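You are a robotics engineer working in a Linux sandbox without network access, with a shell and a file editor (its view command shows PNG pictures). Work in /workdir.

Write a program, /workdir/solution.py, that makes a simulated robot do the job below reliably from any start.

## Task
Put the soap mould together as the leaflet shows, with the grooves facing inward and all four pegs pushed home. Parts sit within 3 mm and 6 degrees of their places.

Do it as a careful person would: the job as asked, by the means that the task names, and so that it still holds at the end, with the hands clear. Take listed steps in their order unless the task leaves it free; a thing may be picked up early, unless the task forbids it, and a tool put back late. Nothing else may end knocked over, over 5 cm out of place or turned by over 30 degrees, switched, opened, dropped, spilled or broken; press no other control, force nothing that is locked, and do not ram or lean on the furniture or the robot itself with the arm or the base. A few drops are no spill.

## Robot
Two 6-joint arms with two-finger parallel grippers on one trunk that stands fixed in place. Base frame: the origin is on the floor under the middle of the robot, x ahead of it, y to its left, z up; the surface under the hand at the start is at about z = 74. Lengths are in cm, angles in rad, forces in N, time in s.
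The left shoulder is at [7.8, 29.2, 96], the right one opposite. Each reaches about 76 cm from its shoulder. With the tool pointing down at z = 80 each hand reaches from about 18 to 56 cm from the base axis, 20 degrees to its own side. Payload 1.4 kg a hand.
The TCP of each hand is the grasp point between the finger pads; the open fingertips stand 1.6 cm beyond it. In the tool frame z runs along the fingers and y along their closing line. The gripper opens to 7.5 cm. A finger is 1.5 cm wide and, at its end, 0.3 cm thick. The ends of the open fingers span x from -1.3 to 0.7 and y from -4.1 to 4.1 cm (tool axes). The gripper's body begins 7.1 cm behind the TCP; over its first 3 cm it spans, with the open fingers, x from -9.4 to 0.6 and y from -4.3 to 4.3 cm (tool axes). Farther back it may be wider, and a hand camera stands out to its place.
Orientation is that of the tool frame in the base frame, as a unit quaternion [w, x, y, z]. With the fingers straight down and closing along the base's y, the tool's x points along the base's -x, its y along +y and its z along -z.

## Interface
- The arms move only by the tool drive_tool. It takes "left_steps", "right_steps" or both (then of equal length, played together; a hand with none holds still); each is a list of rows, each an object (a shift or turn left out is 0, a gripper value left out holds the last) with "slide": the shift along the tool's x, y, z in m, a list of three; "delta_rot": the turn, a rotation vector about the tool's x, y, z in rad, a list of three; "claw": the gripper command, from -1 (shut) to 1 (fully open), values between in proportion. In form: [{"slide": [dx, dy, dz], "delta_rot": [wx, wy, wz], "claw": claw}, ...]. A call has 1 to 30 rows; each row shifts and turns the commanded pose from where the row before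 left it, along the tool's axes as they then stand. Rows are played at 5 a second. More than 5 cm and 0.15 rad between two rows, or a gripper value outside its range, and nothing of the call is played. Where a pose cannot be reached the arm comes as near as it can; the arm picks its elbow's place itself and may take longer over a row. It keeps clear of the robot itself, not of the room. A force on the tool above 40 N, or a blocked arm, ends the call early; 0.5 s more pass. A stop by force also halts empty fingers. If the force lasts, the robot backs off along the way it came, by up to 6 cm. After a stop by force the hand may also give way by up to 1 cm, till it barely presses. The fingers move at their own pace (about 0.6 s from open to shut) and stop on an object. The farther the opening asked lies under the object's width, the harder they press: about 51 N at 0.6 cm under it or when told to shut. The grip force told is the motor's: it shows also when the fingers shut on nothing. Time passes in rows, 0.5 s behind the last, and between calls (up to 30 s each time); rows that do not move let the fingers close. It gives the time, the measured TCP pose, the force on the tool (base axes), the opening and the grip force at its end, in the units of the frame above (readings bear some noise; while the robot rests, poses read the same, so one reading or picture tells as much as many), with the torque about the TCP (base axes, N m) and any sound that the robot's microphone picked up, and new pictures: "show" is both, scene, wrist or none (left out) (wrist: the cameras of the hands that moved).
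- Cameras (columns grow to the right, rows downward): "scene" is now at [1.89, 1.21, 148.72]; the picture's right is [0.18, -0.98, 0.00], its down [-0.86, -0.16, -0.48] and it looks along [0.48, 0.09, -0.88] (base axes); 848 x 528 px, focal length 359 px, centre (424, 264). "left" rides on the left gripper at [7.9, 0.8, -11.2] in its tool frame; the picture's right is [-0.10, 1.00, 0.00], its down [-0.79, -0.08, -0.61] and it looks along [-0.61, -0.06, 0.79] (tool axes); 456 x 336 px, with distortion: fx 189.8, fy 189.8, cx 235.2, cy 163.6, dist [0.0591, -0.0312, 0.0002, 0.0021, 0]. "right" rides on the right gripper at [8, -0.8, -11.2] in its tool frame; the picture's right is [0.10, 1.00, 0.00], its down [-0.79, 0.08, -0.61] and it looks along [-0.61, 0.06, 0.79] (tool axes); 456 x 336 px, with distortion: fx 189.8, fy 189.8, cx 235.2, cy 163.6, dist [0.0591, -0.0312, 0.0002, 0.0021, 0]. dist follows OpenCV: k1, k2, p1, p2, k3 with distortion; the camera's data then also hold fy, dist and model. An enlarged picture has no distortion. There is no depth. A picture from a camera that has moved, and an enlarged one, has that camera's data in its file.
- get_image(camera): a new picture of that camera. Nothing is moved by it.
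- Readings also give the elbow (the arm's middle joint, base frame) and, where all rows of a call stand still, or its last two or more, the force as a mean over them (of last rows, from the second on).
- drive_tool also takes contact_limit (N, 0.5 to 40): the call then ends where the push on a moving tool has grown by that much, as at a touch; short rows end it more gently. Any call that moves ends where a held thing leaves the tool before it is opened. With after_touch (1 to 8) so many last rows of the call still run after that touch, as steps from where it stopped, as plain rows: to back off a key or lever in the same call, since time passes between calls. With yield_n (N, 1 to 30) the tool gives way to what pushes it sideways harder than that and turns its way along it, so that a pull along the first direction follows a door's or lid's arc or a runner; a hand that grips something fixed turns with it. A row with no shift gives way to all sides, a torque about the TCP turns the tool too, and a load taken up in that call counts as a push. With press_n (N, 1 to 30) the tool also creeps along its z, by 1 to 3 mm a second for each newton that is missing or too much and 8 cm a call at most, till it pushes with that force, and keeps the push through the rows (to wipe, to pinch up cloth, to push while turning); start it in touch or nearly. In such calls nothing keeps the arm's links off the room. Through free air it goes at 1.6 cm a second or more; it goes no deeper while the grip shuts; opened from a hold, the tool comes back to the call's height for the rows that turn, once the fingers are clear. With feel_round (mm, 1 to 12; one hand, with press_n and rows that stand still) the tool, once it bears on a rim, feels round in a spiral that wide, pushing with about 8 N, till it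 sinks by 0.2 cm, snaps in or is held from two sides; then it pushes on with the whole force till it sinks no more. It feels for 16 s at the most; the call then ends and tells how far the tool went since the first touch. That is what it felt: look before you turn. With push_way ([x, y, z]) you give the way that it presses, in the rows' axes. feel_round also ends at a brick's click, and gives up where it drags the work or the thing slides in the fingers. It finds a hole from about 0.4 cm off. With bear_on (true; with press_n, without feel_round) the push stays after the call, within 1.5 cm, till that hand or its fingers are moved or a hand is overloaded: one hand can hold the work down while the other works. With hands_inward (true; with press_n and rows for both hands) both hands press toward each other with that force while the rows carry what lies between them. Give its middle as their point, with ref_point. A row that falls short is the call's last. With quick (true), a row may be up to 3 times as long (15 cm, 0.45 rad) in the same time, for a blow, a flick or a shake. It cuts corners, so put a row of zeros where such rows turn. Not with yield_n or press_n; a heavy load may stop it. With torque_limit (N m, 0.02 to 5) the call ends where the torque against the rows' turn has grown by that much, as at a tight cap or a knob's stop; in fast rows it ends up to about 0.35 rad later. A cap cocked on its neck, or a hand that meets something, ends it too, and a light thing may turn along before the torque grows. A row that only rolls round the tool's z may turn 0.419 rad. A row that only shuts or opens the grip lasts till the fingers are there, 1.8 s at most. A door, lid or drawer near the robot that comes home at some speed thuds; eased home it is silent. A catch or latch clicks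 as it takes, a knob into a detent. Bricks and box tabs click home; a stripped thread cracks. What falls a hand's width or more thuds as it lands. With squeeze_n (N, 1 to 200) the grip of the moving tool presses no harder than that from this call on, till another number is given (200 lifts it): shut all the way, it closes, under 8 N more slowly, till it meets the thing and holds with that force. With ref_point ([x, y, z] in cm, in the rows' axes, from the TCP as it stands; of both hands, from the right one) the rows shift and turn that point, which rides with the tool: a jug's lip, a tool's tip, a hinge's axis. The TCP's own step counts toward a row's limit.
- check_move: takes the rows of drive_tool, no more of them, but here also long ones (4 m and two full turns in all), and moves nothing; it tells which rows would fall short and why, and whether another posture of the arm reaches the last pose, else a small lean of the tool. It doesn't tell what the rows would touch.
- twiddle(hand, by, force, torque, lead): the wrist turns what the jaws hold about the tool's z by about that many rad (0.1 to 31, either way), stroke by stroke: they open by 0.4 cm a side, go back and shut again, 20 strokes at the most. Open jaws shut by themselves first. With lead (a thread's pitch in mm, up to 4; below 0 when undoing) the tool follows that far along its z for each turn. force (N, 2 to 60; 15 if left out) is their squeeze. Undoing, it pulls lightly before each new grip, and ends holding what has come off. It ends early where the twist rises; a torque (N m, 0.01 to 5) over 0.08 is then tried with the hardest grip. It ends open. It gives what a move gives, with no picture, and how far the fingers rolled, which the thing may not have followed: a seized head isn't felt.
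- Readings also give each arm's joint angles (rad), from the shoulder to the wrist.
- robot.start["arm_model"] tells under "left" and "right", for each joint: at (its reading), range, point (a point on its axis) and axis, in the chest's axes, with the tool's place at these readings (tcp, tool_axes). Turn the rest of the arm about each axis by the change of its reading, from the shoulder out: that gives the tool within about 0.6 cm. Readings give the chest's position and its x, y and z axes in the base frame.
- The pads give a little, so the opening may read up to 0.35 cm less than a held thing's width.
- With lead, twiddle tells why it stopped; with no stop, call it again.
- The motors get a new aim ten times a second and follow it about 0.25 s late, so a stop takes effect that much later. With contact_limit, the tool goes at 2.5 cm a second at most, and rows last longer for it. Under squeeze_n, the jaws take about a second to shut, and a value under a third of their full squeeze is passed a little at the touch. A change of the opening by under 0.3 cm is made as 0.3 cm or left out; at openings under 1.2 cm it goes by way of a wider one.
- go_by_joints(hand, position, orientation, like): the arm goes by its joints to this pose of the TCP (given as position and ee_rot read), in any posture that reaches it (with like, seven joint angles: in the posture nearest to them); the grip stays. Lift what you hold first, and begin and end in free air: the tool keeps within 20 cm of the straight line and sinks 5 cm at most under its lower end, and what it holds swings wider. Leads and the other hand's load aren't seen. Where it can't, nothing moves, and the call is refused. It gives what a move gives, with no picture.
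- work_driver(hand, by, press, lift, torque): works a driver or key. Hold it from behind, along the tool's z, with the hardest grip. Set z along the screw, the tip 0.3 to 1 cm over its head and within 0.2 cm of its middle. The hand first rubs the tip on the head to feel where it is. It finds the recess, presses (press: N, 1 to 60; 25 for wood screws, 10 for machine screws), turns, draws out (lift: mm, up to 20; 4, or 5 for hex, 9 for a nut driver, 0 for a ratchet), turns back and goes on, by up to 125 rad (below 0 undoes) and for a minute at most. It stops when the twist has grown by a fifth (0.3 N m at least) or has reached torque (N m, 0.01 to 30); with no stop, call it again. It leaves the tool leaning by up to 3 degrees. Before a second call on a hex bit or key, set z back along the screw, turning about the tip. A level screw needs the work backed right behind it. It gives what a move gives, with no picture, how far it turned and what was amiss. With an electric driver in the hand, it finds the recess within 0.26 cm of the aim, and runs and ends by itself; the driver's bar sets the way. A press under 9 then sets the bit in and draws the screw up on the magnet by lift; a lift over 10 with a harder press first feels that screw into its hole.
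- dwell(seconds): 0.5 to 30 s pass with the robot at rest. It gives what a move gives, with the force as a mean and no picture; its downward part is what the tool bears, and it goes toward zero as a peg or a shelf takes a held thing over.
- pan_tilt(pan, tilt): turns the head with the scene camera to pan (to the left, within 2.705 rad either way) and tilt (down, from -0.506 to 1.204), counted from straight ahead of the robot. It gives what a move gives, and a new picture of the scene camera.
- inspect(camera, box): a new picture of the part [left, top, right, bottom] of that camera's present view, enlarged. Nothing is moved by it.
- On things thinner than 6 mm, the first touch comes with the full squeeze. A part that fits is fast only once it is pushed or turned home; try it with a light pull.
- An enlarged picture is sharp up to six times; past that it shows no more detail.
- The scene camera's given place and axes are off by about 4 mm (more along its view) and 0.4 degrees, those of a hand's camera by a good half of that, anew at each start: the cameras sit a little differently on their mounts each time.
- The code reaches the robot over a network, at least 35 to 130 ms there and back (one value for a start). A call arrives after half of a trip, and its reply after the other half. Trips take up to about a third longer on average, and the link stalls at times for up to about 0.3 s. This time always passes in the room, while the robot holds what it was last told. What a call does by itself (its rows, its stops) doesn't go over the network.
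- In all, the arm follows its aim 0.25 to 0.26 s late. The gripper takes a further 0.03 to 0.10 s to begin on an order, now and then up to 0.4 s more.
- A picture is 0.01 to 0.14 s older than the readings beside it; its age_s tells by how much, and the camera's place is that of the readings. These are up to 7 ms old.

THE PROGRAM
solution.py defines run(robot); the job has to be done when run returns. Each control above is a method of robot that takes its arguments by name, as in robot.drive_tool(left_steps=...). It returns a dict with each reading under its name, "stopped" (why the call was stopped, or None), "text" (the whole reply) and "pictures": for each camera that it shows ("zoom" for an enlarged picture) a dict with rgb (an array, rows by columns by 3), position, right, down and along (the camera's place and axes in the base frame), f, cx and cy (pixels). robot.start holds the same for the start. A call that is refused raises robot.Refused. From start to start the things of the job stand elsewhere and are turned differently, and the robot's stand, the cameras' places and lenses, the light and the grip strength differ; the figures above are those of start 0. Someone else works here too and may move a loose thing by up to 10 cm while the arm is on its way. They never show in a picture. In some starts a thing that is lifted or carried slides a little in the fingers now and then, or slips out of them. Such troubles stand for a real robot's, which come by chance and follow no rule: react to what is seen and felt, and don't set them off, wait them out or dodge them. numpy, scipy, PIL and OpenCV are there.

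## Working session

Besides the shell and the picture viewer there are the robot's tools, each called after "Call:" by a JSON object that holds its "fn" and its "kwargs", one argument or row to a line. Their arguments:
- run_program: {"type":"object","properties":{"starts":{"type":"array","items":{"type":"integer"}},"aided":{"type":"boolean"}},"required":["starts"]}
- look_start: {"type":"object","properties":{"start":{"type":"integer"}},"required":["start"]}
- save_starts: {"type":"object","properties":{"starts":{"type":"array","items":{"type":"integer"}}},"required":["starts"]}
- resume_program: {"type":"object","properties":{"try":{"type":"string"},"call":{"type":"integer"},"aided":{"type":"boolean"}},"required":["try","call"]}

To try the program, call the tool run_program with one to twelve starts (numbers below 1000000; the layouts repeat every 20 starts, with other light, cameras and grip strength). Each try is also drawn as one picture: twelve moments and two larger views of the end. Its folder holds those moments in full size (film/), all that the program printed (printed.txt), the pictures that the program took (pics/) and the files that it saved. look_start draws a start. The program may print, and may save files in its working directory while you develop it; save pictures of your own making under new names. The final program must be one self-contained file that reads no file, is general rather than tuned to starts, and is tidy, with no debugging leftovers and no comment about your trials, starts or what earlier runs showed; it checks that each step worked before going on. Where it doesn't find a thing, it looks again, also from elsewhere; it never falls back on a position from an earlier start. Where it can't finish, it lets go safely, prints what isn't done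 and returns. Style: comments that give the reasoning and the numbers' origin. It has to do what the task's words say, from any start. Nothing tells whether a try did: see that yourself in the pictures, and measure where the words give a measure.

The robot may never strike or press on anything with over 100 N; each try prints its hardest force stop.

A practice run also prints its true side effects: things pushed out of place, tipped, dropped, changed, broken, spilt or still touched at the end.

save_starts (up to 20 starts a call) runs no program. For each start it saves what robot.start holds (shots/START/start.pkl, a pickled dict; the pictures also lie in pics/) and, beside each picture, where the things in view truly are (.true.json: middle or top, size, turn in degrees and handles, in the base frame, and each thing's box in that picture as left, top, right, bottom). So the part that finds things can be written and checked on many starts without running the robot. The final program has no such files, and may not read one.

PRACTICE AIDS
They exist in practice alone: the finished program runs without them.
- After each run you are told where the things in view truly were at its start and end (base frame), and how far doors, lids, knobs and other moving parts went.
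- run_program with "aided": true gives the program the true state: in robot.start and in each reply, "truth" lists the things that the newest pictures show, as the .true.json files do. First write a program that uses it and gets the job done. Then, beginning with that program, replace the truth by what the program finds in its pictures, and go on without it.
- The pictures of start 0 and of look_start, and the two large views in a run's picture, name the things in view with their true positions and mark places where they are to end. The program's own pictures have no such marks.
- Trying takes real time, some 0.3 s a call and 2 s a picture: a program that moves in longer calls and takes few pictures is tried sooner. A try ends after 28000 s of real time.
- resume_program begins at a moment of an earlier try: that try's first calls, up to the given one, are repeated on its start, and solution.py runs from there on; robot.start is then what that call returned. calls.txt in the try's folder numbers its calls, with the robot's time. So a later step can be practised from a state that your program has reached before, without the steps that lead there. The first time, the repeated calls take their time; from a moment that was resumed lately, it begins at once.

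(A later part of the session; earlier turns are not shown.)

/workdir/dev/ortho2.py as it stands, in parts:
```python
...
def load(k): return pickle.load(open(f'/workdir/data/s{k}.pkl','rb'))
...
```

Call:
{"fn": "run_program", "kwargs": {
  "starts": [129,130,131,132,133,134,135,136,137,138],
  "aided": false
}}

```text
start 129: the program ran to its end; ended at 846 s after 933 calls; force stops 0; side effects: none; picture: runs/057_start129/film.png
truly, at the start (base frame, cm): soap mould base middle [43.0, 15.3, 74.9], turned -89.0 degrees; mould end board middle [45.0, -5.7, 77.6], turned -90.0 degrees; mould side board middle [43.3, 36.0, 76.5], turned 5.0 degrees; long divider middle [47.9, 48.6, 77.1], turned -15.0 degrees; top batten middle [59.6, 17.0, 74.6], turned -97.0 degrees; mould end board middle [57.6, -10.3, 77.6], turned -95.0 degrees; mould side board middle [45.5, 41.5, 76.5], turned 0.0 degrees; long divider middle [49.0, 52.7, 77.1], turned -15.0 degrees; top batten middle [50.2, 67.3, 74.6], turned 0.0 degrees; short divider middle [34.9, -12.9, 77.1], turned -87.0 degrees; mould peg middle [60.8, -16.8, 78.2], turned -94.0 degrees; short divider middle [35.1, -16.6, 77.1], turned -87.0 degrees; mould peg middle [60.6, -20.5, 78.2], turned -94.0 degrees; short divider middle [35.2, -20.3, 77.1], turned -87.0 degrees; mould peg middle [60.3, -24.2, 78.2], turned -94.0 degrees; short divider middle [35.4, -24.0, 77.1], turned -87.0 degrees
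truly, at the end (base frame, cm): soap mould base middle [39.6, 14.9, 74.9], turned -88.0 degrees; mould end board middle [39.2, 27.9, 78.8], turned 92.0 degrees; mould side board middle [31.4, 14.7, 78.3], turned 91.0 degrees; long divider middle [37.1, 14.9, 78.3], turned -88.0 degrees; top batten middle [34.5, 14.9, 81.4], turned -88.0 degrees; mould end board middle [39.9, 2.1, 78.8], turned -88.0 degrees; mould side board middle [47.8, 15.2, 78.3], turned -88.0 degrees; long divider middle [42.2, 15.1, 78.3], turned -88.0 degrees; top batten middle [44.7, 15.2, 81.4], turned -88.0 degrees; short divider middle [39.3, 22.3, 78.3], turned -88.0 degrees; mould peg middle [30.6, 1.8, 79.5], turned -14.0 degrees; short divider middle [39.5, 17.4, 78.3], turned -88.0 degrees; mould peg middle [49.3, 2.3, 79.5], turned -43.0 degrees; short divider middle [39.9, 7.7, 78.3], turned -88.0 degrees; mould peg middle [29.9, 27.6, 79.5], turned -33.0 degrees; short divider middle [39.6, 12.6, 78.3], turned -88.0 degrees

start 130: the program ran to its end; ended at 1205 s after 1328 calls; force stops 0; side effects: none; picture: runs/057_start130/film.png
truly, at the start (base frame, cm): soap mould base middle [40.2, 10.8, 74.9], turned -92.0 degrees; mould end board middle [54.8, -11.1, 77.6], turned -87.0 degrees; mould side board middle [42.5, 33.2, 76.5], turned 1.0 degrees; long divider middle [49.3, 45.4, 77.1], turned 3.0 degrees; top batten middle [59.1, 12.3, 74.6], turned -91.0 degrees; mould end board middle [41.4, -16.8, 77.6], turned -90.0 degrees; mould side board middle [44.3, 39.2, 76.5], turned 0.0 degrees; long divider middle [49.1, 49.6, 77.1], turned 3.0 degrees; top batten middle [55.2, 61.8, 74.6], turned -173.0 degrees; short divider middle [42.5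, -23.4, 77.1], turned -88.0 degrees; mould peg middle [61.2, -16.8, 78.2], turned -71.0 degrees; short divider middle [42.6, -27.1, 77.1], turned -88.0 degrees; mould peg middle [62.4, -20.3, 78.2], turned -71.0 degrees; short divider middle [42.7, -30.8, 77.1], turned -88.0 degrees; mould peg middle [63.6, -23.8, 78.2], turned -71.0 degrees; short divider middle [42.8, -34.5, 77.1], turned -88.0 degrees
truly, at the end (base frame, cm): soap mould base middle [40.3, 10.8, 74.9], turned -92.0 degrees; mould end board middle [39.9, -2.0, 78.8], turned -92.0 degrees; mould side board middle [32.1, 11.1, 78.3], turned 88.0 degrees; long divider middle [43.0, 10.8, 78.3], turned -92.0 degrees; top batten middle [35.3, 11.0, 81.5], turned -92.0 degrees; mould end board middle [40.8, 23.7, 78.8], turned 88.0 degrees; mould side board middle [48.6, 10.6, 78.3], turned -92.0 degrees; long divider middle [37.9, 11.0, 78.3], turned -92.0 degrees; top batten middle [45.5, 10.7, 81.5], turned 88.0 degrees; short divider middle [40.2, 3.6, 78.3], turned -92.0 degrees; mould peg middle [50.2, 23.4, 79.5], turned 103.0 degrees; short divider middle [40.4, 8.4, 78.3], turned -92.0 degrees; mould peg middle [49.2, -2.4, 79.5], turned -77.0 degrees; short divider middle [40.6, 13.3, 78.3], turned -92.0 degrees; mould peg middle [30.6, -1.7, 79.5], turned 13.0 degrees; short divider middle [40.7, 18.3, 78.3], turned -92.0 degrees

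start 131: the program ran to its end; ended at 776 s after 943 calls; force stops 0; side effects: none; picture: runs/057_start131/film.png
truly, at the start (base frame, cm): soap mould base middle [48.1, 24.7, 74.9], turned -92.0 degrees; mould end board middle [70.6, 17.1, 77.6], turned 175.0 degrees; mould side board middle [51.8, 47.1, 76.5], turned -175.0 degrees; long divider middle [44.9, 57.8, 77.1], turned -1.0 degrees; top batten middle [64.9, 13.0, 74.6], turned 94.0 degrees; mould end board middle [45.8, 1.9, 77.6], turned -98.0 degrees; mould side board middle [50.1, 52.5, 76.5], turned 1.0 degrees; long divider middle [45.0, 62.0, 77.1], turned -1.0 degrees; top batten middle [49.0, 74.1, 74.6], turned -23.0 degrees; short divider middle [44.6, -10.3, 77.1], turned -103.0 degrees; mould peg middle [60.5, -5.2, 78.2], turned -102.0 degrees; short divider middle [43.7, -13.9, 77.1], turned -103.0 degrees; mould peg middle [59.7, -8.8, 78.2], turned -102.0 degrees; short divider middle [42.9, -17.5, 77.1], turned -103.0 degrees; mould peg middle [58.9, -12.5, 78.2], turned -102.0 degrees; short divider middle [42.0, -21.1, 77.1], turned -103.0 degrees
truly, at the end (base frame, cm): soap mould base middle [42.6, 25.5, 74.9], turned -94.0 degrees; mould end board middle [41.8, 12.7, 78.8], turned -94.0 degrees; mould side board middle [34.6, 26.1, 78.3], turned 86.0 degrees; long divider middle [45.3, 25.3, 78.3], turned -94.0 degrees; top batten middle [47.9, 25.2, 81.4], turned 86.0 degrees; mould end board middle [43.6, 38.4, 78.8], turned 86.0 degrees; mould side board middle [50.8, 24.9, 78.3], turned -94.0 degrees; long divider middle [40.2, 25.7, 78.3], turned -94.0 degrees; top batten middle [37.6, 25.8, 81.4], turned -94.0 degrees; short divider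 middle [42.2, 18.2, 78.3], turned -94.0 degrees; mould peg middle [52.9, 37.8, 79.5], turned -139.0 degrees; short divider middle [42.6, 23.1, 78.3], turned -94.0 degrees; mould peg middle [34.3, 39.0, 79.5], turned 26.0 degrees; short divider middle [43.0, 27.9, 78.3], turned -94.0 degrees; mould peg middle [32.6, 13.4, 79.5], turned -34.0 degrees; short divider middle [43.3, 32.8, 78.3], turned -94.0 degrees

start 132: the program ran to its end; ended at 728 s after 873 calls; force stops 0; side effects: none; picture: runs/057_start132/film.png
truly, at the start (base frame, cm): soap mould base middle [45.5, 6.9, 74.9], turned -87.0 degrees; mould end board middle [56.8, -16.6, 77.6], turned 94.0 degrees; mould side board middle [48.2, 27.2, 76.5], turned 179.0 degrees; long divider middle [45.1, 36.2, 77.1], turned 6.0 degrees; top batten middle [63.9, 8.2, 74.6], turned -77.0 degrees; mould end board middle [50.0, -20.9, 77.6], turned -90.0 degrees; mould side board middle [51.0, 31.1, 76.5], turned 0.0 degrees; long divider middle [44.7, 40.4, 77.1], turned 6.0 degrees; top batten middle [49.2, 57.6, 74.6], turned -141.0 degrees; short divider middle [45.2, -31.5, 77.1], turned -123.0 degrees; mould peg middle [68.2, -23.7, 78.2], turned -105.0 degrees; short divider middle [43.1, -34.6, 77.1], turned -123.0 degrees; mould peg middle [67.3, -27.2, 78.2], turned -105.0 degrees; short divider middle [41.1, -37.7, 77.1], turned -123.0 degrees; mould peg middle [66.3, -30.8, 78.2], turned -105.0 degrees; short divider middle [39.1, -40.8, 77.1], turned -123.0 degrees
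truly, at the end (base frame, cm): soap mould base middle [43.1, 6.5, 74.9], turned -87.0 degrees; mould end board middle [42.4, 19.4, 78.8], turned 94.0 degrees; mould side board middle [35.1, 6.1, 78.3], turned 93.0 degrees; long divider middle [40.6, 6.4, 78.3], turned -86.0 degrees; top batten middle [38.2, 6.1, 81.4], turned -86.0 degrees; mould end board middle [44.0, -6.3, 78.8], turned -86.0 degrees; mould side board middle [51.3, 7.1, 78.3], turned -86.0 degrees; long divider middle [45.7, 6.8, 78.3], turned -86.0 degrees; top batten middle [48.2, 6.8, 81.4], turned 93.0 degrees; short divider middle [43.6, -0.7, 78.3], turned -86.0 degrees; mould peg middle [53.3, -5.7, 79.5], turned -131.0 degrees; short divider middle [43.2, 4.2, 78.3], turned -86.0 degrees; mould peg middle [34.7, -7.0, 79.5], turned -11.0 degrees; short divider middle [42.9, 9.1, 78.3], turned -86.0 degrees; mould peg middle [33.1, 18.8, 79.5], turned -12.0 degrees; short divider middle [42.7, 14.0, 78.3], turned -86.0 degrees

start 133: the program ran to its end; ended at 789 s after 960 calls; force stops 0; side effects: none; picture: runs/057_start133/film.png
truly, at the start (base frame, cm): soap mould base middle [40.5, 22.0, 74.9], turned 87.0 degrees; mould end board middle [53.6, 0.3, 77.6], turned -81.0 degrees; mould side board middle [48.2, 42.0, 76.5], turned 3.0 degrees; long divider middle [43.2, 53.8, 77.1], turned -1.0 degrees; top batten middle [62.2, 20.2, 74.6], turned -85.0 degrees; mould end board middle [37.8, -6.6, 77.6], turned -97.0 degrees; mould side board middle [45.8, 47.6, 76.5], turned -5.0 degrees; long divider middle [43.3, 58.0, 77.1], turned -1.0 degrees; top batten middle [54.3, 67.8, 74.6], turned 172.0 degrees; short divider middle [38.3, -15.4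, 77.1], turned -93.0 degrees; mould peg middle [58.9, -7.1, 78.2], turned -121.0 degrees; short divider middle [38.1, -19.1, 77.1], turned -93.0 degrees; mould peg middle [57.0, -10.3, 78.2], turned -121.0 degrees; short divider middle [37.9, -22.8, 77.1], turned -93.0 degrees; mould peg middle [55.1, -13.5, 78.2], turned -121.0 degrees; short divider middle [37.8, -26.5, 77.1], turned -93.0 degrees
truly, at the end (base frame, cm): soap mould base middle [40.5, 22.0, 74.9], turned 87.0 degrees; mould end board middle [39.9, 9.2, 78.8], turned -93.0 degrees; mould side board middle [32.4, 22.5, 78.3], turned 87.0 degrees; long divider middle [43.1, 21.9, 78.3], turned -93.0 degrees; top batten middle [45.6, 21.9, 81.5], turned -93.0 degrees; mould end board middle [41.2, 34.9, 78.8], turned 87.0 degrees; mould side board middle [48.6, 21.6, 78.3], turned -93.0 degrees; long divider middle [38.0, 22.2, 78.3], turned -93.0 degrees; top batten middle [35.5, 22.3, 81.4], turned 87.0 degrees; short divider middle [40.1, 14.7, 78.3], turned -93.0 degrees; mould peg middle [50.5, 34.4, 79.5], turned -153.0 degrees; short divider middle [40.4, 19.6, 78.3], turned -93.0 degrees; mould peg middle [32.0, 35.4, 79.5], turned -33.0 degrees; short divider middle [41.0, 29.4, 78.3], turned -93.0 degrees; mould peg middle [30.6, 9.7, 79.5], turned -48.0 degrees; short divider middle [40.7, 24.5, 78.3], turned -93.0 degrees

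start 134: the program ran to its end; ended at 1137 s after 1166 calls; force stops 0; side effects: none; picture: runs/057_start134/film.png
truly, at the start (base frame, cm): soap mould base middle [43.6, 20.7, 74.9], turned -101.0 degrees; mould end board middle [62.1, -10.2, 77.6], turned 13.0 degrees; mould side board middle [46.4, 42.3, 76.5], turned 0.0 degrees; long divider middle [46.6, 52.6, 77.1], turned 9.0 degrees; top batten middle [63.9, 24.3, 74.6], turned -100.0 degrees; mould end board middle [40.2, -4.4, 77.6], turned -92.0 degrees; mould side board middle [47.7, 46.9, 76.5], turned 0.0 degrees; long divider middle [45.9, 56.7, 77.1], turned 9.0 degrees; top batten middle [50.4, 69.1, 74.6], turned -24.0 degrees; short divider middle [35.1, -12.3, 77.1], turned -77.0 degrees; mould peg middle [52.4, -16.5, 78.2], turned -76.0 degrees; short divider middle [35.9, -15.9, 77.1], turned -77.0 degrees; mould peg middle [53.3, -20.1, 78.2], turned -76.0 degrees; short divider middle [36.8, -19.5, 77.1], turned -77.0 degrees; mould peg middle [54.2, -23.7, 78.2], turned -76.0 degrees; short divider middle [37.6, -23.1, 77.1], turned -77.0 degrees
truly, at the end (base frame, cm): soap mould base middle [39.6, 21.5, 74.9], turned -101.0 degrees; mould end board middle [37.3, 8.9, 78.8], turned -101.0 degrees; mould side board middle [31.6, 23.0, 78.3], turned 79.0 degrees; long divider middle [42.2, 21.0, 78.3], turned -101.0 degrees; top batten middle [44.6, 20.5, 81.4], turned -101.0 degrees; mould end board middle [42.0, 34.2, 78.8], turned 79.0 degrees; mould side board middle [47.6, 20.0, 78.3], turned -101.0 degrees; long divider middle [37.2, 22.0, 78.3], turned -101.0 degrees; top batten middle [34.6, 22.5, 81.4], turned -100.0 degrees; short divider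 middle [38.3, 14.3, 78.3], turned -101.0 degrees; mould peg middle [51.1, 32.5, 79.5], turned -101.0 degrees; short divider middle [39.2, 19.0, 78.3], turned -101.0 degrees; mould peg middle [32.8, 35.9, 79.5], turned -166.0 degrees; short divider middle [41.1, 28.7, 78.3], turned -101.0 degrees; mould peg middle [28.1, 10.5, 79.5], turned 34.0 degrees; short divider middle [40.2, 23.9, 78.3], turned -101.0 degrees
Trouble: the end board 1 is no longer in the left hand
Trouble: the batten 1 is no longer in the left hand

start 135: the program ran to its end; ended at 784 s after 889 calls; force stops 0; side effects: none; picture: runs/057_start135/film.png
truly, at the start (base frame, cm): soap mould base middle [37.6, 24.2, 74.9], turned -91.0 degrees; mould end board middle [40.3, 2.0, 77.6], turned -106.0 degrees; mould side board middle [44.0, 43.3, 76.5], turned 0.0 degrees; long divider middle [42.1, 53.3, 77.1], turned -7.0 degrees; top batten middle [57.0, 16.2, 74.6], turned -83.0 degrees; mould end board middle [44.9, -6.1, 77.6], turned 98.0 degrees; mould side board middle [43.1, 47.6, 76.5], turned -3.0 degrees; long divider middle [42.6, 57.5, 77.1], turned -7.0 degrees; top batten middle [48.4, 69.8, 74.6], turned 178.0 degrees; short divider middle [33.2, -15.6, 77.1], turned -109.0 degrees; mould peg middle [49.6, -13.3, 78.2], turned -60.0 degrees; short divider middle [32.0, -19.1, 77.1], turned -109.0 degrees; mould peg middle [51.4, -16.6, 78.2], turned -60.0 degrees; short divider middle [30.8, -22.6, 77.1], turned -109.0 degrees; mould peg middle [53.3, -19.8, 78.2], turned -60.0 degrees; short divider middle [29.6, -26.1, 77.1], turned -109.0 degrees
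truly, at the end (base frame, cm): soap mould base middle [37.6, 24.2, 74.9], turned -91.0 degrees; mould end board middle [37.4, 11.4, 78.8], turned -91.0 degrees; mould side board middle [45.8, 24.2, 78.3], turned -91.0 degrees; long divider middle [40.2, 24.3, 78.3], turned -91.0 degrees; top batten middle [42.8, 24.3, 81.4], turned -91.0 degrees; mould end board middle [37.8, 37.2, 78.8], turned 89.0 degrees; mould side board middle [29.5, 24.4, 78.3], turned 89.0 degrees; long divider middle [35.1, 24.3, 78.3], turned -91.0 degrees; top batten middle [32.6, 24.4, 81.4], turned 89.0 degrees; short divider middle [37.5, 16.9, 78.3], turned -91.0 degrees; mould peg middle [47.2, 37.0, 79.5], turned -76.0 degrees; short divider middle [37.7, 21.8, 78.3], turned -91.0 degrees; mould peg middle [28.5, 37.2, 79.5], turned 59.0 degrees; short divider middle [37.8, 31.6, 78.3], turned -91.0 degrees; mould peg middle [28.1, 11.6, 79.5], turned 44.0 degrees; short divider middle [37.8, 26.8, 78.3], turned -91.0 degrees

start 136: the program ran to its end; ended at 710 s after 856 calls; force stops 0; side effects: none; picture: runs/057_start136/film.png
truly, at the start (base frame, cm): soap mould base middle [41.8, 23.8, 74.9], turned -90.0 degrees; mould end board middle [39.5, 4.4, 77.6], turned -92.0 degrees; mould side board middle [39.1, 45.6, 76.5], turned -1.0 degrees; long divider middle [47.5, 56.9, 77.1], turned -9.0 degrees; top batten middle [58.0, 26.9, 74.6], turned -94.0 degrees; mould end board middle [38.6, -0.2, 77.6], turned -95.0 degrees; mould side board middle [40.7, 49.9, 76.5], turned -4.0 degrees; long divider middle [48.2, 61.0, 77.1], turned -9.0 degrees; top batten middle [49.3, 71.9, 74.6], turned -170.0 degrees; short divider middle [31.1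, -6.4, 77.1], turned -86.0 degrees; mould peg middle [49.8, -7.0, 78.2], turned -79.0 degrees; short divider middle [31.3, -10.1, 77.1], turned -86.0 degrees; mould peg middle [50.5, -10.6, 78.2], turned -79.0 degrees; short divider middle [31.6, -13.8, 77.1], turned -86.0 degrees; mould peg middle [51.2, -14.3, 78.2], turned -79.0 degrees; short divider middle [31.8, -17.5, 77.1], turned -86.0 degrees
truly, at the end (base frame, cm): soap mould base middle [41.8, 23.8, 74.9], turned -90.0 degrees; mould end board middle [41.8, 36.7, 78.8], turned 90.0 degrees; mould side board middle [33.8, 23.9, 78.3], turned 90.0 degrees; long divider middle [44.4, 23.9, 78.3], turned -90.0 degrees; top batten middle [47.0, 23.9, 81.4], turned -90.0 degrees; mould end board middle [41.9, 10.9, 78.8], turned -90.0 degrees; mould side board middle [50.0, 23.9, 78.3], turned -90.0 degrees; long divider middle [39.3, 23.9, 78.3], turned -90.0 degrees; top batten middle [36.8, 23.9, 81.4], turned 90.0 degrees; short divider middle [41.9, 21.4, 78.3], turned -90.0 degrees; mould peg middle [51.2, 10.9, 79.5], turned -121.0 degrees; short divider middle [41.9, 16.5, 78.3], turned -90.0 degrees; mould peg middle [51.1, 36.7, 79.5], turned -89.0 degrees; short divider middle [41.9, 26.3, 78.3], turned -90.0 degrees; mould peg middle [32.6, 36.6, 79.5], turned -75.0 degrees; short divider middle [41.7, 31.2, 78.3], turned 90.0 degrees
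Trouble: the batten 1 is no longer in the left hand

start 137: the program ran to its end; ended at 924 s after 994 calls; force stops 0; side effects: none; picture: runs/057_start137/film.png
truly, at the start (base frame, cm): soap mould base middle [45.9, 12.2, 74.9], turned -90.0 degrees; mould end board middle [39.9, -17.0, 77.6], turned -90.0 degrees; mould side board middle [50.3, 32.6, 76.5], turned 3.0 degrees; long divider middle [51.7, 43.2, 77.1], turned 18.0 degrees; top batten middle [61.4, 4.2, 74.6], turned -94.0 degrees; mould end board middle [43.2, -43.1, 77.6], turned -75.0 degrees; mould side board middle [45.5, 36.5, 76.5], turned 0.0 degrees; long divider middle [50.4, 47.2, 77.1], turned 18.0 degrees; top batten middle [46.2, 62.8, 74.6], turned 142.0 degrees; short divider middle [40.0, -21.5, 77.1], turned -90.0 degrees; mould peg middle [63.8, -18.8, 78.2], turned -75.0 degrees; short divider middle [40.0, -25.2, 77.1], turned -90.0 degrees; mould peg middle [64.7, -22.4, 78.2], turned -75.0 degrees; short divider middle [40.0, -28.9, 77.1], turned -90.0 degrees; mould peg middle [65.7, -25.9, 78.2], turned -75.0 degrees; short divider middle [40.0, -32.6, 77.1], turned -90.0 degrees
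truly, at the end (base frame, cm): soap mould base middle [39.8, 12.1, 74.9], turned -90.0 degrees; mould end board middle [39.8, 25.0, 78.8], turned 90.0 degrees; mould side board middle [48.0, 12.2, 78.3], turned -90.0 degrees; long divider middle [42.5, 12.2, 78.3], turned -90.0 degrees; top batten middle [34.7, 12.1, 81.4], turned -90.0 degrees; mould end board middle [39.9, -0.8, 78.8], turned -90.0 degrees; mould side board middle [31.7, 12.1, 78.3], turned 90.0 degrees; long divider middle [37.4, 12.1, 78.3], turned -90.0 degrees; top batten middle [45.0, 12.2, 81.4], turned 90.0 degrees; short divider middle [40.0, 4.8, 78.3], turned -90.0 degrees; mould peg middle [49.0, 25.0, 79.5], turned 45.0 degrees; short divider middle [39.9, 9.7, 78.3], turned -90.0 degrees; mould peg middle [30.5, 25.0, 79.5], turned -15.0 degrees; short divider middle [39.9, 14.6, 78.3], turned -90.0 degrees; mould peg middle [49.2, -0.7, 79.5], turned -89.0 degrees; short divider middle [39.9, 19.5, 78.3], turned -90.0 degrees
Trouble: the long divider 2 may have left its place
Trouble: the short divider 1 may have left its place

start 138: the program ran to its end; ended at 861 s after 1005 calls; force stops 0; side effects: none; picture: runs/057_start138/film.png
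truly, at the start (base frame, cm): soap mould base middle [43.5, 4.8, 74.9], turned -110.0 degrees; mould end board middle [74.1, -32.9, 77.6], turned -36.0 degrees; mould side board middle [42.7, 28.9, 76.5], turned 0.0 degrees; long divider middle [41.5, 34.2, 77.1], turned 9.0 degrees; top batten middle [63.7, 0.0, 74.6], turned 94.0 degrees; mould end board middle [39.6, -18.9, 77.6], turned -82.0 degrees; mould side board middle [46.7, 55.5, 76.5], turned -173.0 degrees; long divider middle [40.9, 38.3, 77.1], turned 9.0 degrees; top batten middle [49.0, 48.4, 74.6], turned 7.0 degrees; short divider middle [39.9, -29.3, 77.1], turned -104.0 degrees; mould peg middle [55.4, -29.3, 78.2], turned -66.0 degrees; short divider middle [39.0, -32.9, 77.1], turned -104.0 degrees; mould peg middle [57.0, -32.6, 78.2], turned -66.0 degrees; short divider middle [38.2, -36.5, 77.1], turned -104.0 degrees; mould peg middle [58.5, -36.0, 78.2], turned -66.0 degrees; short divider middle [37.3, -40.1, 77.1], turned -104.0 degrees
truly, at the end (base frame, cm): soap mould base middle [41.9, 5.3, 74.9], turned -110.0 degrees; mould end board middle [37.5, -6.8, 78.8], turned -110.0 degrees; mould side board middle [34.3, 8.2, 78.3], turned 70.0 degrees; long divider middle [44.3, 4.5, 78.3], turned -110.0 degrees; top batten middle [37.2, 7.2, 81.4], turned 70.0 degrees; mould end board middle [46.4, 17.5, 78.8], turned 70.0 degrees; mould side board middle [49.5, 2.5, 78.3], turned -110.0 degrees; long divider middle [39.6, 6.3, 78.3], turned -110.0 degrees; top batten middle [46.8, 3.7, 81.4], turned -110.0 degrees; short divider middle [39.5, -1.5, 78.3], turned -110.0 degrees; mould peg middle [46.2, -9.9, 79.5], turned -125.0 degrees; short divider middle [41.2, 3.0,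 78.3], turned -110.0 degrees; mould peg middle [28.8, -3.6, 79.5], turned 25.0 degrees; short divider middle [42.7, 7.7, 78.3], turned -110.0 degrees; mould peg middle [37.6, 20.7, 79.5], turned 40.0 degrees; short divider middle [44.5, 12.2, 78.3], turned -110.0 degrees
```

```bash
cd /workdir && ls runs/057_start134 runs/057_start134/film; ls runs/057_start134/pics | tail -8; for s in $(seq 129 138); do echo "== $s"; cut -c1-150 runs/057_start$s/printed.txt; done; sed -n '/^# The parts. Each/,/^SHAPES/p' solution.py | head -24; grep -n -A26 "def mould_steps\|def steps_for\|def leaflet" solution.py | head -50
```

```text
runs/057_start134:
calls.txt
film
film.png
pics
printed.txt
solution.py

runs/057_start134/film:
00_0s.png
01_59s.png
02_93s.png
03_119s.png
04_177s.png
05_272s.png
06_379s.png
07_523s.png
08_726s.png
09_852s.png
10_996s.png
11_1137s.png
995_zoom.json
995_zoom.png
996_zoom.json
996_zoom.png
998_zoom.json
998_zoom.png
999_zoom.json
999_zoom.png
== 129
== 130
== 131
== 132
== 133
== 134
Trouble: the end board 1 is no longer in the left hand
Trouble: the batten 1 is no longer in the left hand
== 135
== 136
Trouble: the batten 1 is no longer in the left hand
== 137
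Trouble: the long divider 2 may have left its place
Trouble: the short divider 1 may have left its place
== 138
# The parts. Each has x along its length, grooves facing +y and its origin in
# the middle of its underside. The sizes were measured by fitting these models
# to enlarged pictures.
# ---------------------------------------------------------------------------

BASE_TOP, POCKET_DEPTH = 1.8, 0.6
END_X, SIDE_Y = 12.92, 8.1             # middles of the mounted end and side boards
LONG_Y, SHORT_X = (-2.555, 2.555), (-7.368, -2.456, 2.456, 7.368)
PEG_Y, DOWEL_Y = 9.32, 5.1
TENON_TOP = 4.08                       # above the end board's underside
RACK_FLOOR, BLOCK_FLOOR, BLOCK_TOP = 0.6, 0.5, 2.75
SHORT_SLOTS, LONG_SLOTS = (-5.55, -1.85, 1.85, 5.55), (-2.1, 2.1)
BOTH = (-1, 1)


def end_board():
    shape = Shape(PALE_WOOD).blocks(
        [box(-7.41, 7.41, -0.9, 0.9, 0, 5.58), box(-10.59, 10.59, -0.9, 0.9, 2.1, TENON_TOP)],
        [box(x - 0.325, x + 0.325, 0.5, 1, -1, 6) for x in LONG_Y])
    for s in BOTH:
        root = corners(box(s * 10.59, s * 10.59, -0.9, 0.9, 2.1, TENON_TOP))[[0, 1, 3, 2]]
        tip = corners(box(s * 11, s * 11, -0.68, 0.68, 2.31, 3.87))[[0, 1, 3, 2]]
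        shape.hull(np.vstack([root, tip])).loop(tip).edges.extend(np.stack([root, tip], 1))
        shape.bore(s * PEG_Y, 0, TENON_TOP, 0.5)
```

View /workdir/runs/057_start134/film.png

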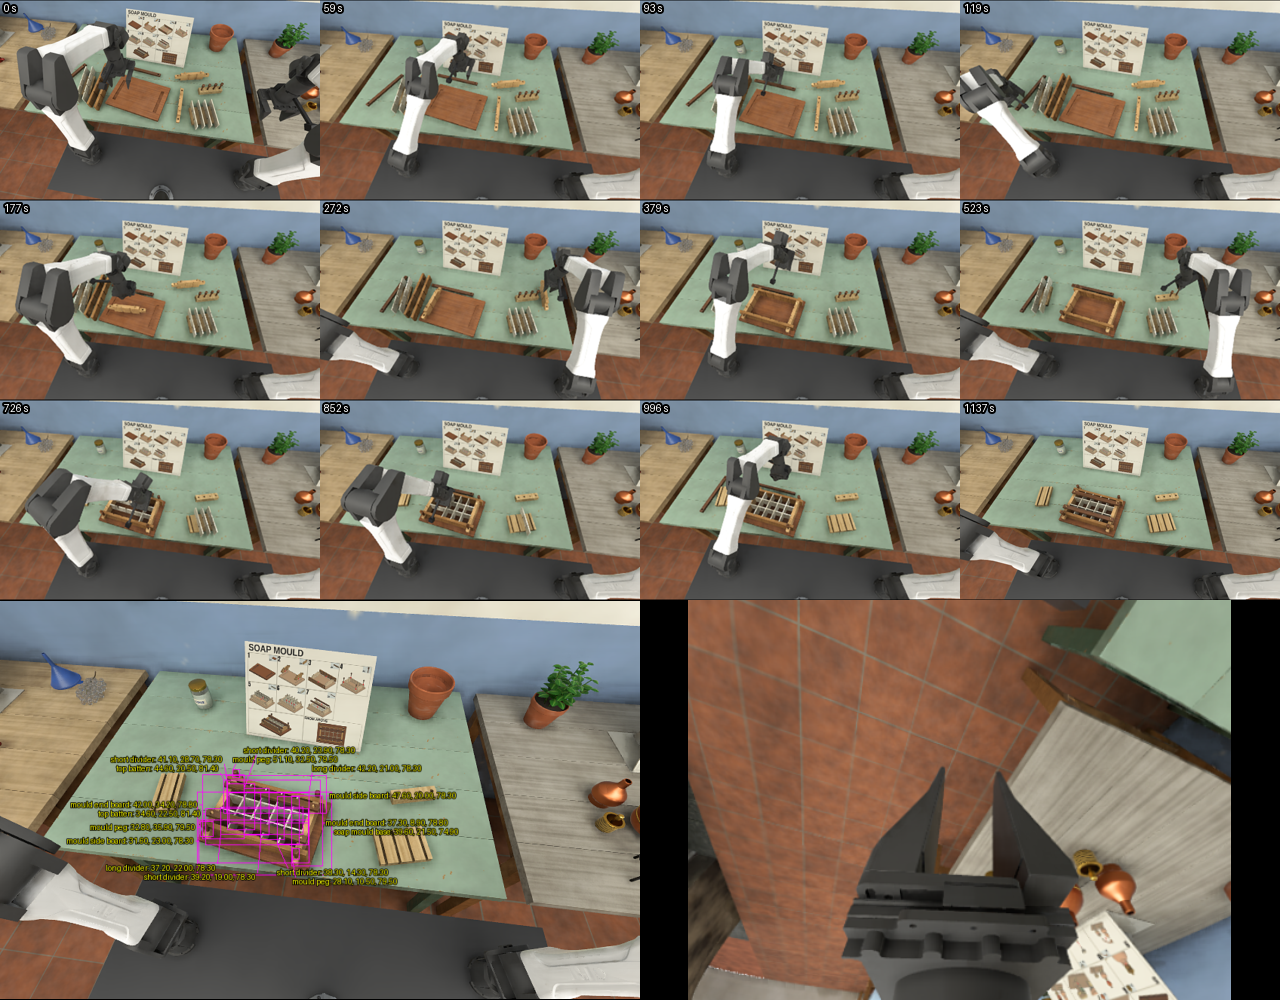

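```bash
cd /workdir && cat > dev/q.py <<'EOF'
import numpy as np, cv2, glob, json, os, re
# end truth as told by run 057: base (x,y,yaw), then per kind (x,y)
D={
129:((39.6,14.9,-88),dict(e=[(39.2,27.9),(39.9,2.1)],s=[(31.4,14.7),(47.8,15.2)],l=[(37.1,14.9),(42.2,15.1)],b=[(34.5,14.9),(44.7,15.2)],d=[(39.3,22.3),(39.5,17.4),(39.9,7.7),(39.6,12.6)],p=[(30.6,1.8),(49.3,2.3),(29.9,27.6)])),
130:((40.3,10.8,-92),dict(e=[(39.9,-2.0),(40.8,23.7)],s=[(32.1,11.1),(48.6,10.6)],l=[(43.0,10.8),(37.9,11.0)],b=[(35.3,11.0),(45.5,10.7)],d=[(40.2,3.6),(40.4,8.4),(40.6,13.3),(40.7,18.3)],p=[(50.2,23.4),(49.2,-2.4),(30.6,-1.7)])),
131:((42.6,25.5,-94),dict(e=[(41.8,12.7),(43.6,38.4)],s=[(34.6,26.1),(50.8,24.9)],l=[(45.3,25.3),(40.2,25.7)],b=[(47.9,25.2),(37.6,25.8)],d=[(42.2,18.2),(42.6,23.1),(43.0,27.9),(43.3,32.8)],p=[(52.9,37.8),(34.3,39.0),(32.6,13.4)])),
132:((43.1,6.5,-86.5),dict(e=[(42.4,19.4),(44.0,-6.3)],s=[(35.1,6.1),(51.3,7.1)],l=[(40.6,6.4),(45.7,6.8)],b=[(38.2,6.1),(48.2,6.8)],d=[(43.6,-0.7),(43.2,4.2),(42.9,9.1),(42.7,14.0)],p=[(53.3,-5.7),(34.7,-7.0),(33.1,18.8)])),
133:((40.5,22.0,87),dict(e=[(39.9,9.2),(41.2,34.9)],s=[(32.4,22.5),(48.6,21.6)],l=[(43.1,21.9),(38.0,22.2)],b=[(45.6,21.9),(35.5,22.3)],d=[(40.1,14.7),(40.4,19.6),(41.0,29.4),(40.7,24.5)],p=[(50.5,34.4),(32.0,35.4),(30.6,9.7)])),
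134:((39.6,21.5,-101),dict(e=[(37.3,8.9),(42.0,34.2)],s=[(31.6,23.0),(47.6,20.0)],l=[(42.2,21.0),(37.2,22.0)],b=[(44.6,20.5),(34.6,22.5)],d=[(38.3,14.3),(39.2,19.0),(41.1,28.7),(40.2,23.9)],p=[(51.1,32.5),(32.8,35.9),(28.1,10.5)])),
135:((37.6,24.2,-91),dict(e=[(37.4,11.4),(37.8,37.2)],s=[(45.8,24.2),(29.5,24.4)],l=[(40.2,24.3),(35.1,24.3)],b=[(42.8,24.3),(32.6,24.4)],d=[(37.5,16.9),(37.7,21.8),(37.8,31.6),(37.8,26.8)],p=[(47.2,37.0),(28.5,37.2),(28.1,11.6)])),
136:((41.8,23.8,-90),dict(e=[(41.8,36.7),(41.9,10.9)],s=[(33.8,23.9),(50.0,23.9)],l=[(44.4,23.9),(39.3,23.9)],b=[(47.0,23.9),(36.8,23.9)],d=[(41.9,21.4),(41.9,16.5),(41.9,26.3),(41.7,31.2)],p=[(51.2,10.9),(51.1,36.7),(32.6,36.6)])),
137:((39.8,12.1,-90),dict(e=[(39.8,25.0),(39.9,-0.8)],s=[(48.0,12.2),(31.7,12.1)],l=[(42.5,12.2),(37.4,12.1)],b=[(34.7,12.1),(45.0,12.2)],d=[(40.0,4.8),(39.9,9.7),(39.9,14.6),(39.9,19.5)],p=[(49.0,25.0),(30.5,25.0),(49.2,-0.7)])),
138:((41.9,5.3,-110),dict(e=[(37.5,-6.8),(46.4,17.5)],s=[(34.3,8.2),(49.5,2.5)],l=[(44.3,4.5),(39.6,6.3)],b=[(37.2,7.2),(46.8,3.7)],d=[(39.5,-1.5),(41.2,3.0),(42.7,7.7),(44.5,12.2)],p=[(46.2,-9.9),(28.8,-3.6),(37.6,20.7)])),
}
B=(-1,1)
N=dict(e=[(s*12.92,0) for s in B],s=[(0,s*8.1) for s in B],l=[(0,s*2.555) for s in B],b=[(0,s*5.1) for s in B],d=[(x,0) for x in (-7.368,-2.456,2.456,7.368)],p=[(a*12.92,b*9.32) for a in B for b in B])
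tiles=[]
for k,((x,y,a),P) in D.items():
    a=np.radians(a); R=np.array([[np.cos(a),-np.sin(a)],[np.sin(a),np.cos(a)]])
    print(k,{n:round(10*max(np.linalg.norm((np.array(q)-[x,y])@R-np.array(N[n]),axis=1).min() for q in P[n]).item(),1) for n in P})
    fs=sorted(glob.glob(f'/workdir/runs/057_start{k}/pics/*_zoom.json'),key=lambda f:-int(os.path.basename(f).split('_')[0]))[:14]
    C=np.array([[*(R@[i*16.5,j*11.5]+[x,y]),z] for i in B for j in B for z in (75,83.5)])
    best=None
    for f in fs:
        J=json.load(open(f)); im=cv2.imread(f[:-5]+'.png')
        d=C-J['position']; 
        uv=np.c_[d@J['right'],d@J['down']]/(d@J['along'])[:,None]*J['f']+[J['cx'],J['cy']]
        if J['position'][2]>140 and (uv>-25).all() and (uv<np.array(im.shape[1::-1])+25).all():
            lo=np.maximum(uv.min(0),0).astype(int); hi=uv.max(0).astype(int)
            best=(f,im[lo[1]:hi[1],lo[0]:hi[0]]); break
    t=cv2.resize(best[1],(500,400),interpolation=cv2.INTER_AREA) if best else np.zeros((400,500,3),np.uint8)
    cv2.putText(t,f"{k} call {os.path.basename(best[0]).split('_')[0] if best else '-'}",(5,20),0,0.7,(0,0,0),2); tiles.append(t)
tiles+=[0*tiles[0]]*2
cv2.imwrite('/workdir/tmp/ends_057.png',np.vstack([np.hstack(tiles[i:i+4]) for i in (0,4,8)]))
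EOF
python dev/q.py
```

```text
129 {'e': 1.9, 's': 1.3, 'l': 1.2, 'b': 1.8, 'd': 1.8, 'p': 1.9}
130 {'e': 1.2, 's': 2.2, 'l': 1.9, 'b': 1.3, 'd': 2.3, 'p': 1.4}
131 {'e': 1.3, 's': 1.2, 'l': 1.5, 'b': 2.2, 'd': 2.3, 'p': 2.4}
132 {'e': 1.5, 's': 1.6, 'l': 1.5, 'b': 2.1, 'd': 1.6, 'p': 1.7}
133 {'e': 1.3, 's': 0.8, 'l': 0.8, 'b': 1.7, 'd': 1.2, 'p': 1.4}
134 {'e': 1.8, 's': 0.7, 'l': 1.1, 'b': 0.3, 'd': 1.3, 'p': 1.5}
135 {'e': 1.2, 's': 1.7, 'l': 1.5, 'b': 2.1, 'd': 2.1, 'p': 1.6}
136 {'e': 1.0, 's': 1.4, 'l': 1.1, 'b': 1.4, 'd': 1.2, 'p': 1.7}
137 {'e': 1.0, 's': 1.4, 'l': 1.8, 'b': 1.4, 'd': 2.1, 'p': 1.4}
138 {'e': 1.0, 's': 1.3, 'l': 1.6, 'b': 1.8, 'd': 1.7, 'p': 1.3}
```

View /workdir/tmp/ends_057.png

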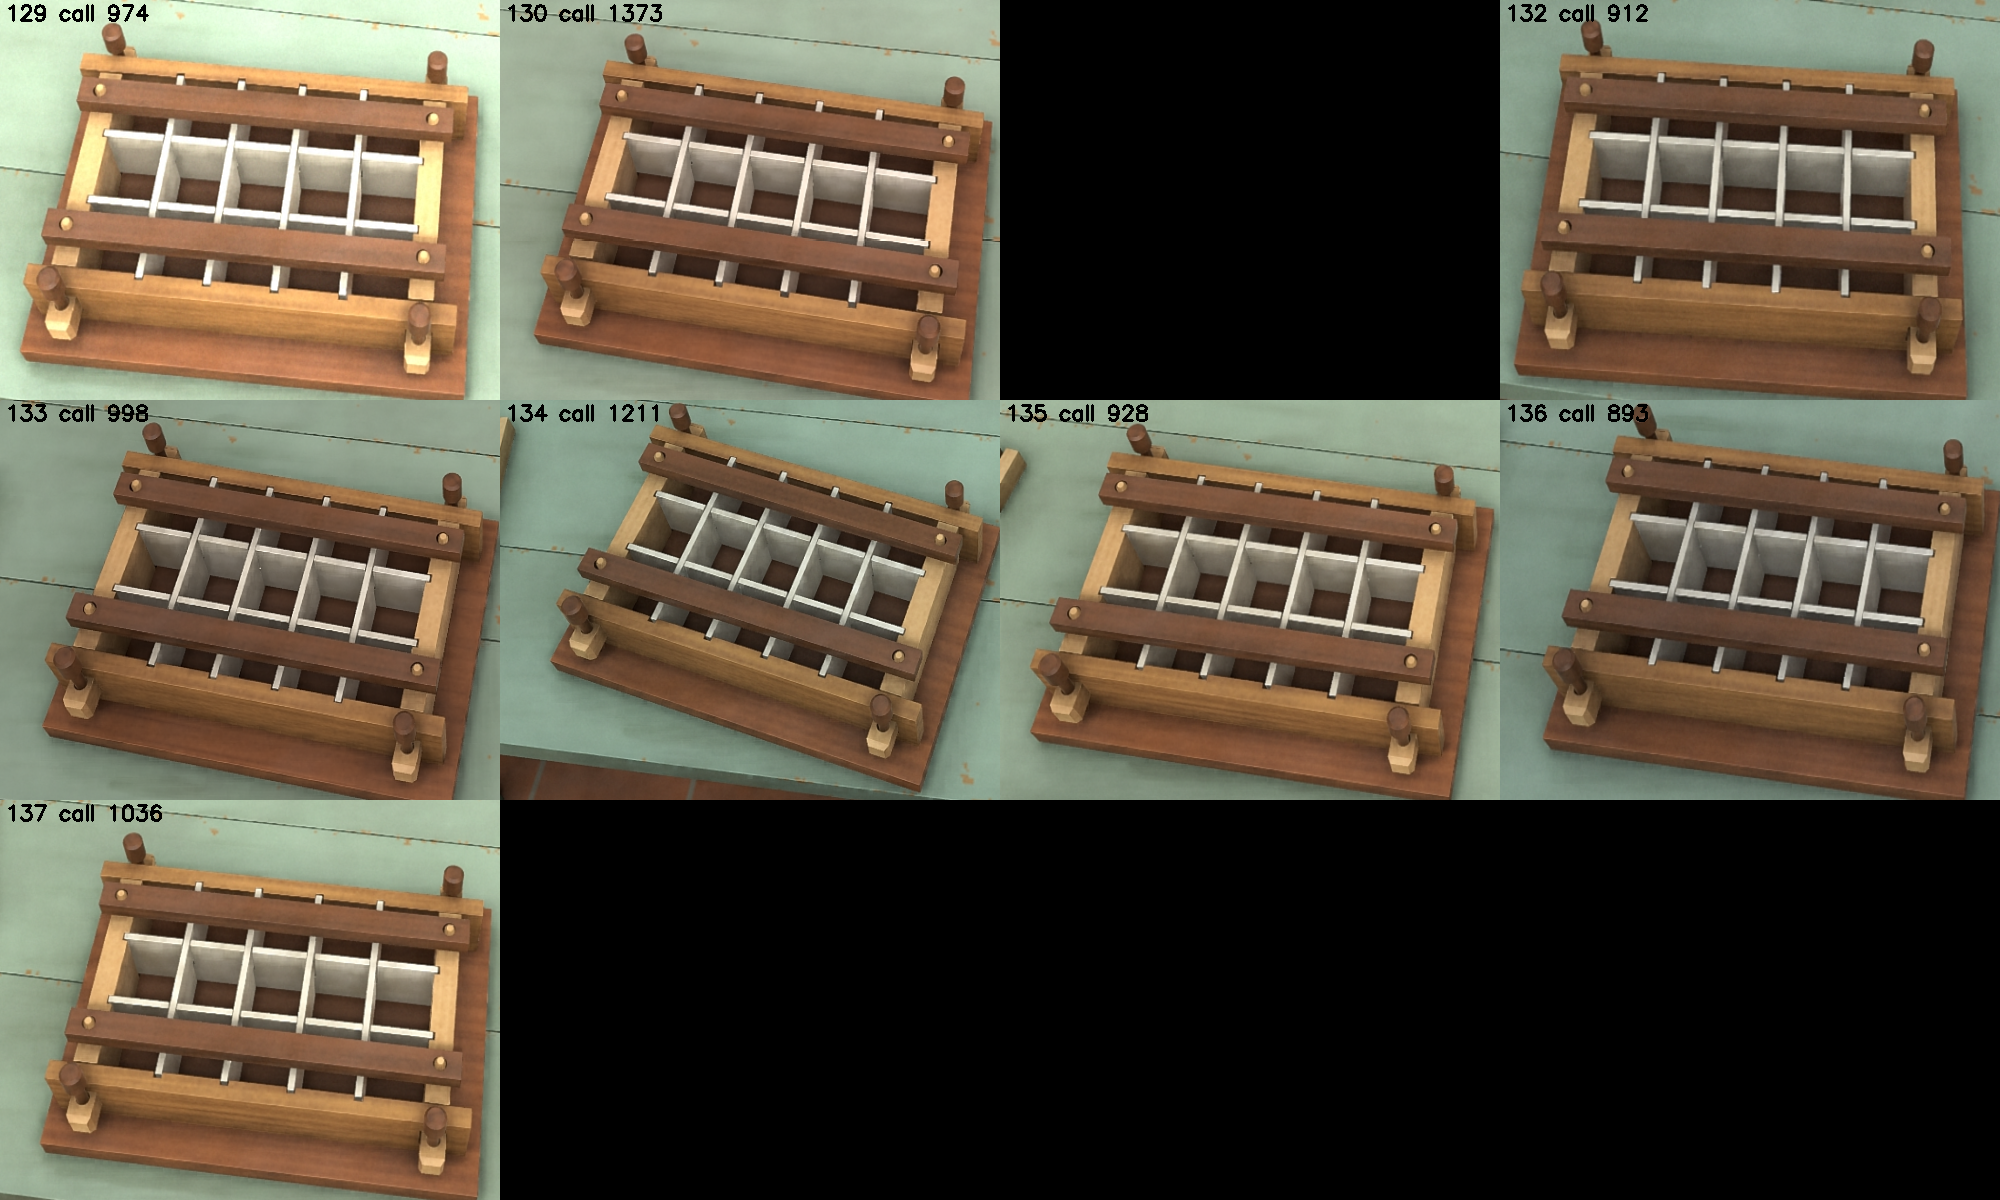

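```bash
cd /workdir && python - <<'EOF'
import glob,os,json,cv2,numpy as np
rows=[]
for k in (131,138):
    fs=sorted(glob.glob(f'runs/057_start{k}/pics/*_zoom.json'),key=lambda f:-int(os.path.basename(f).split('_')[0]))[:2]
    ts=[]
    for f in fs:
        t=cv2.resize(cv2.imread(f[:-5]+'.png'),(800,520),interpolation=cv2.INTER_AREA); cv2.putText(t,f"{k} {os.path.basename(f)}",(5,20),0,0.7,(0,0,0),2); ts.append(t)
    rows.append(np.hstack(ts))
cv2.imwrite('tmp/ends_057b.png',np.vstack(rows))
EOF
md5sum solution.py runs/057_start138/solution.py; grep -il "thud" runs/057_start*/calls.txt; grep -ih "thud" runs/057_start*/calls.txt | cut -c1-200 | head
```

```text
53e2426490562e17ce6421c92b97b74a  solution.py
53e2426490562e17ce6421c92b97b74a  runs/057_start138/solution.py
```

View /workdir/tmp/ends_057b.png

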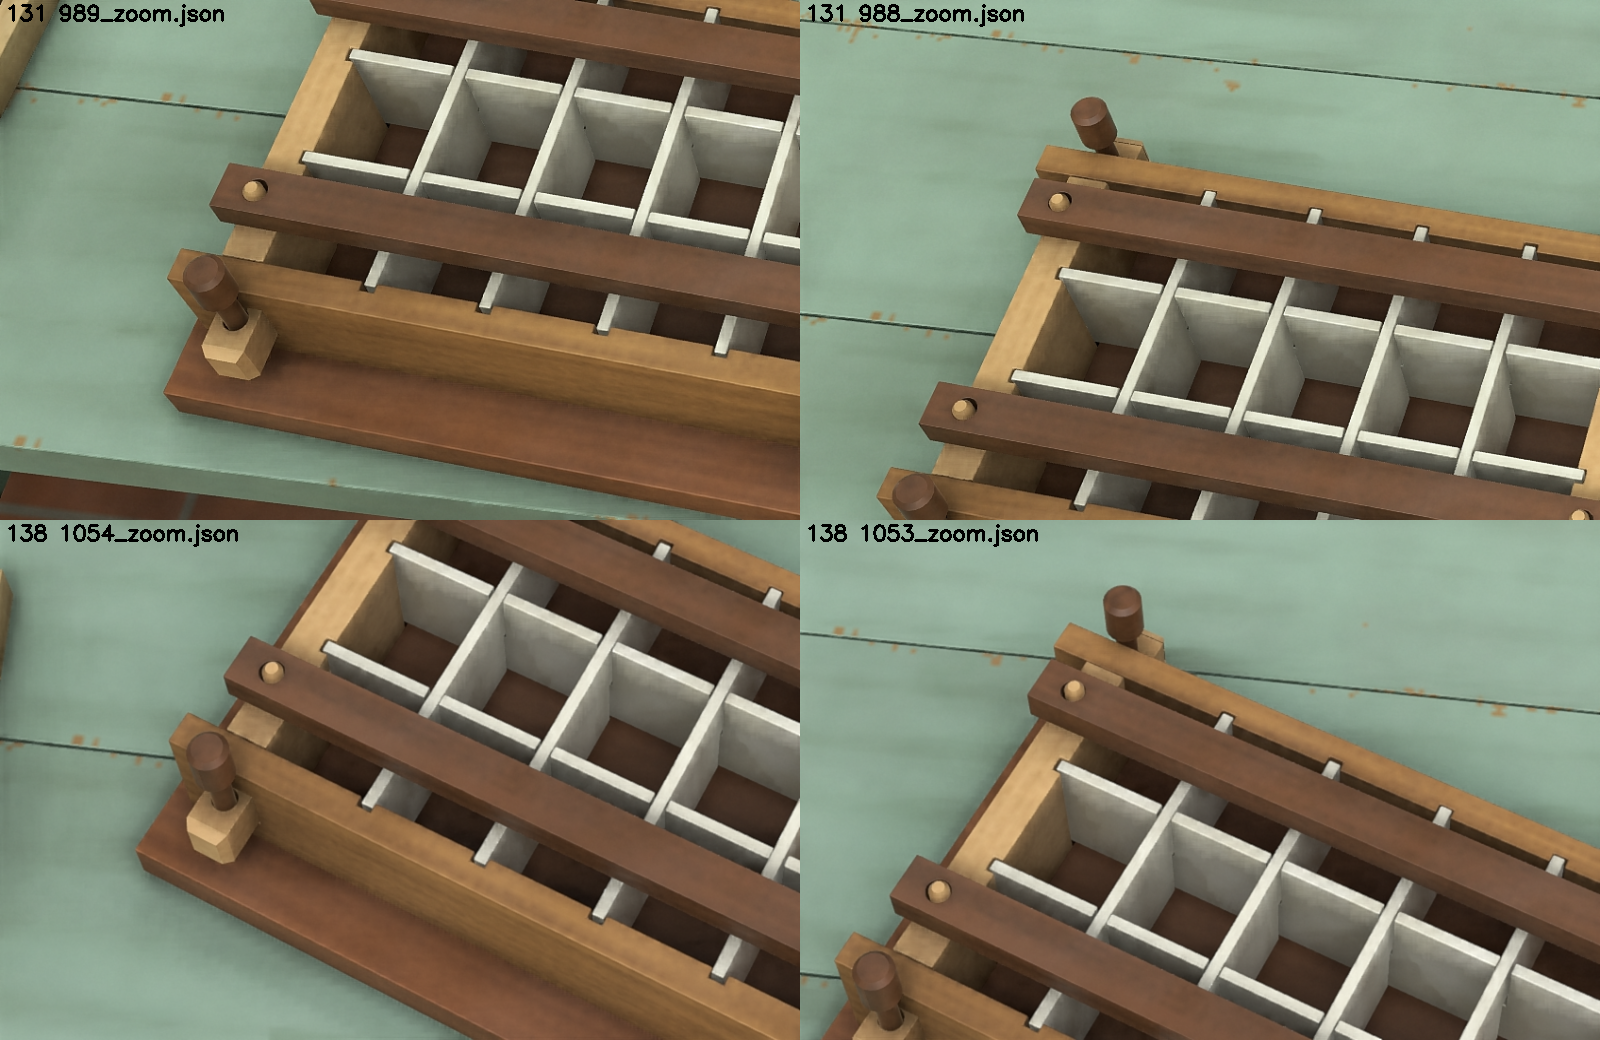

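```bash
cd /workdir && python - <<'EOF'
import cv2,numpy as np
ts=[cv2.resize(cv2.imread(f'runs/057_start131/pics/{n}_zoom.png'),(700,455),interpolation=cv2.INTER_AREA) for n in (986,987)]
cv2.imwrite('tmp/ends_057c.png',np.hstack(ts))
EOF
```

```text
(no output)
```

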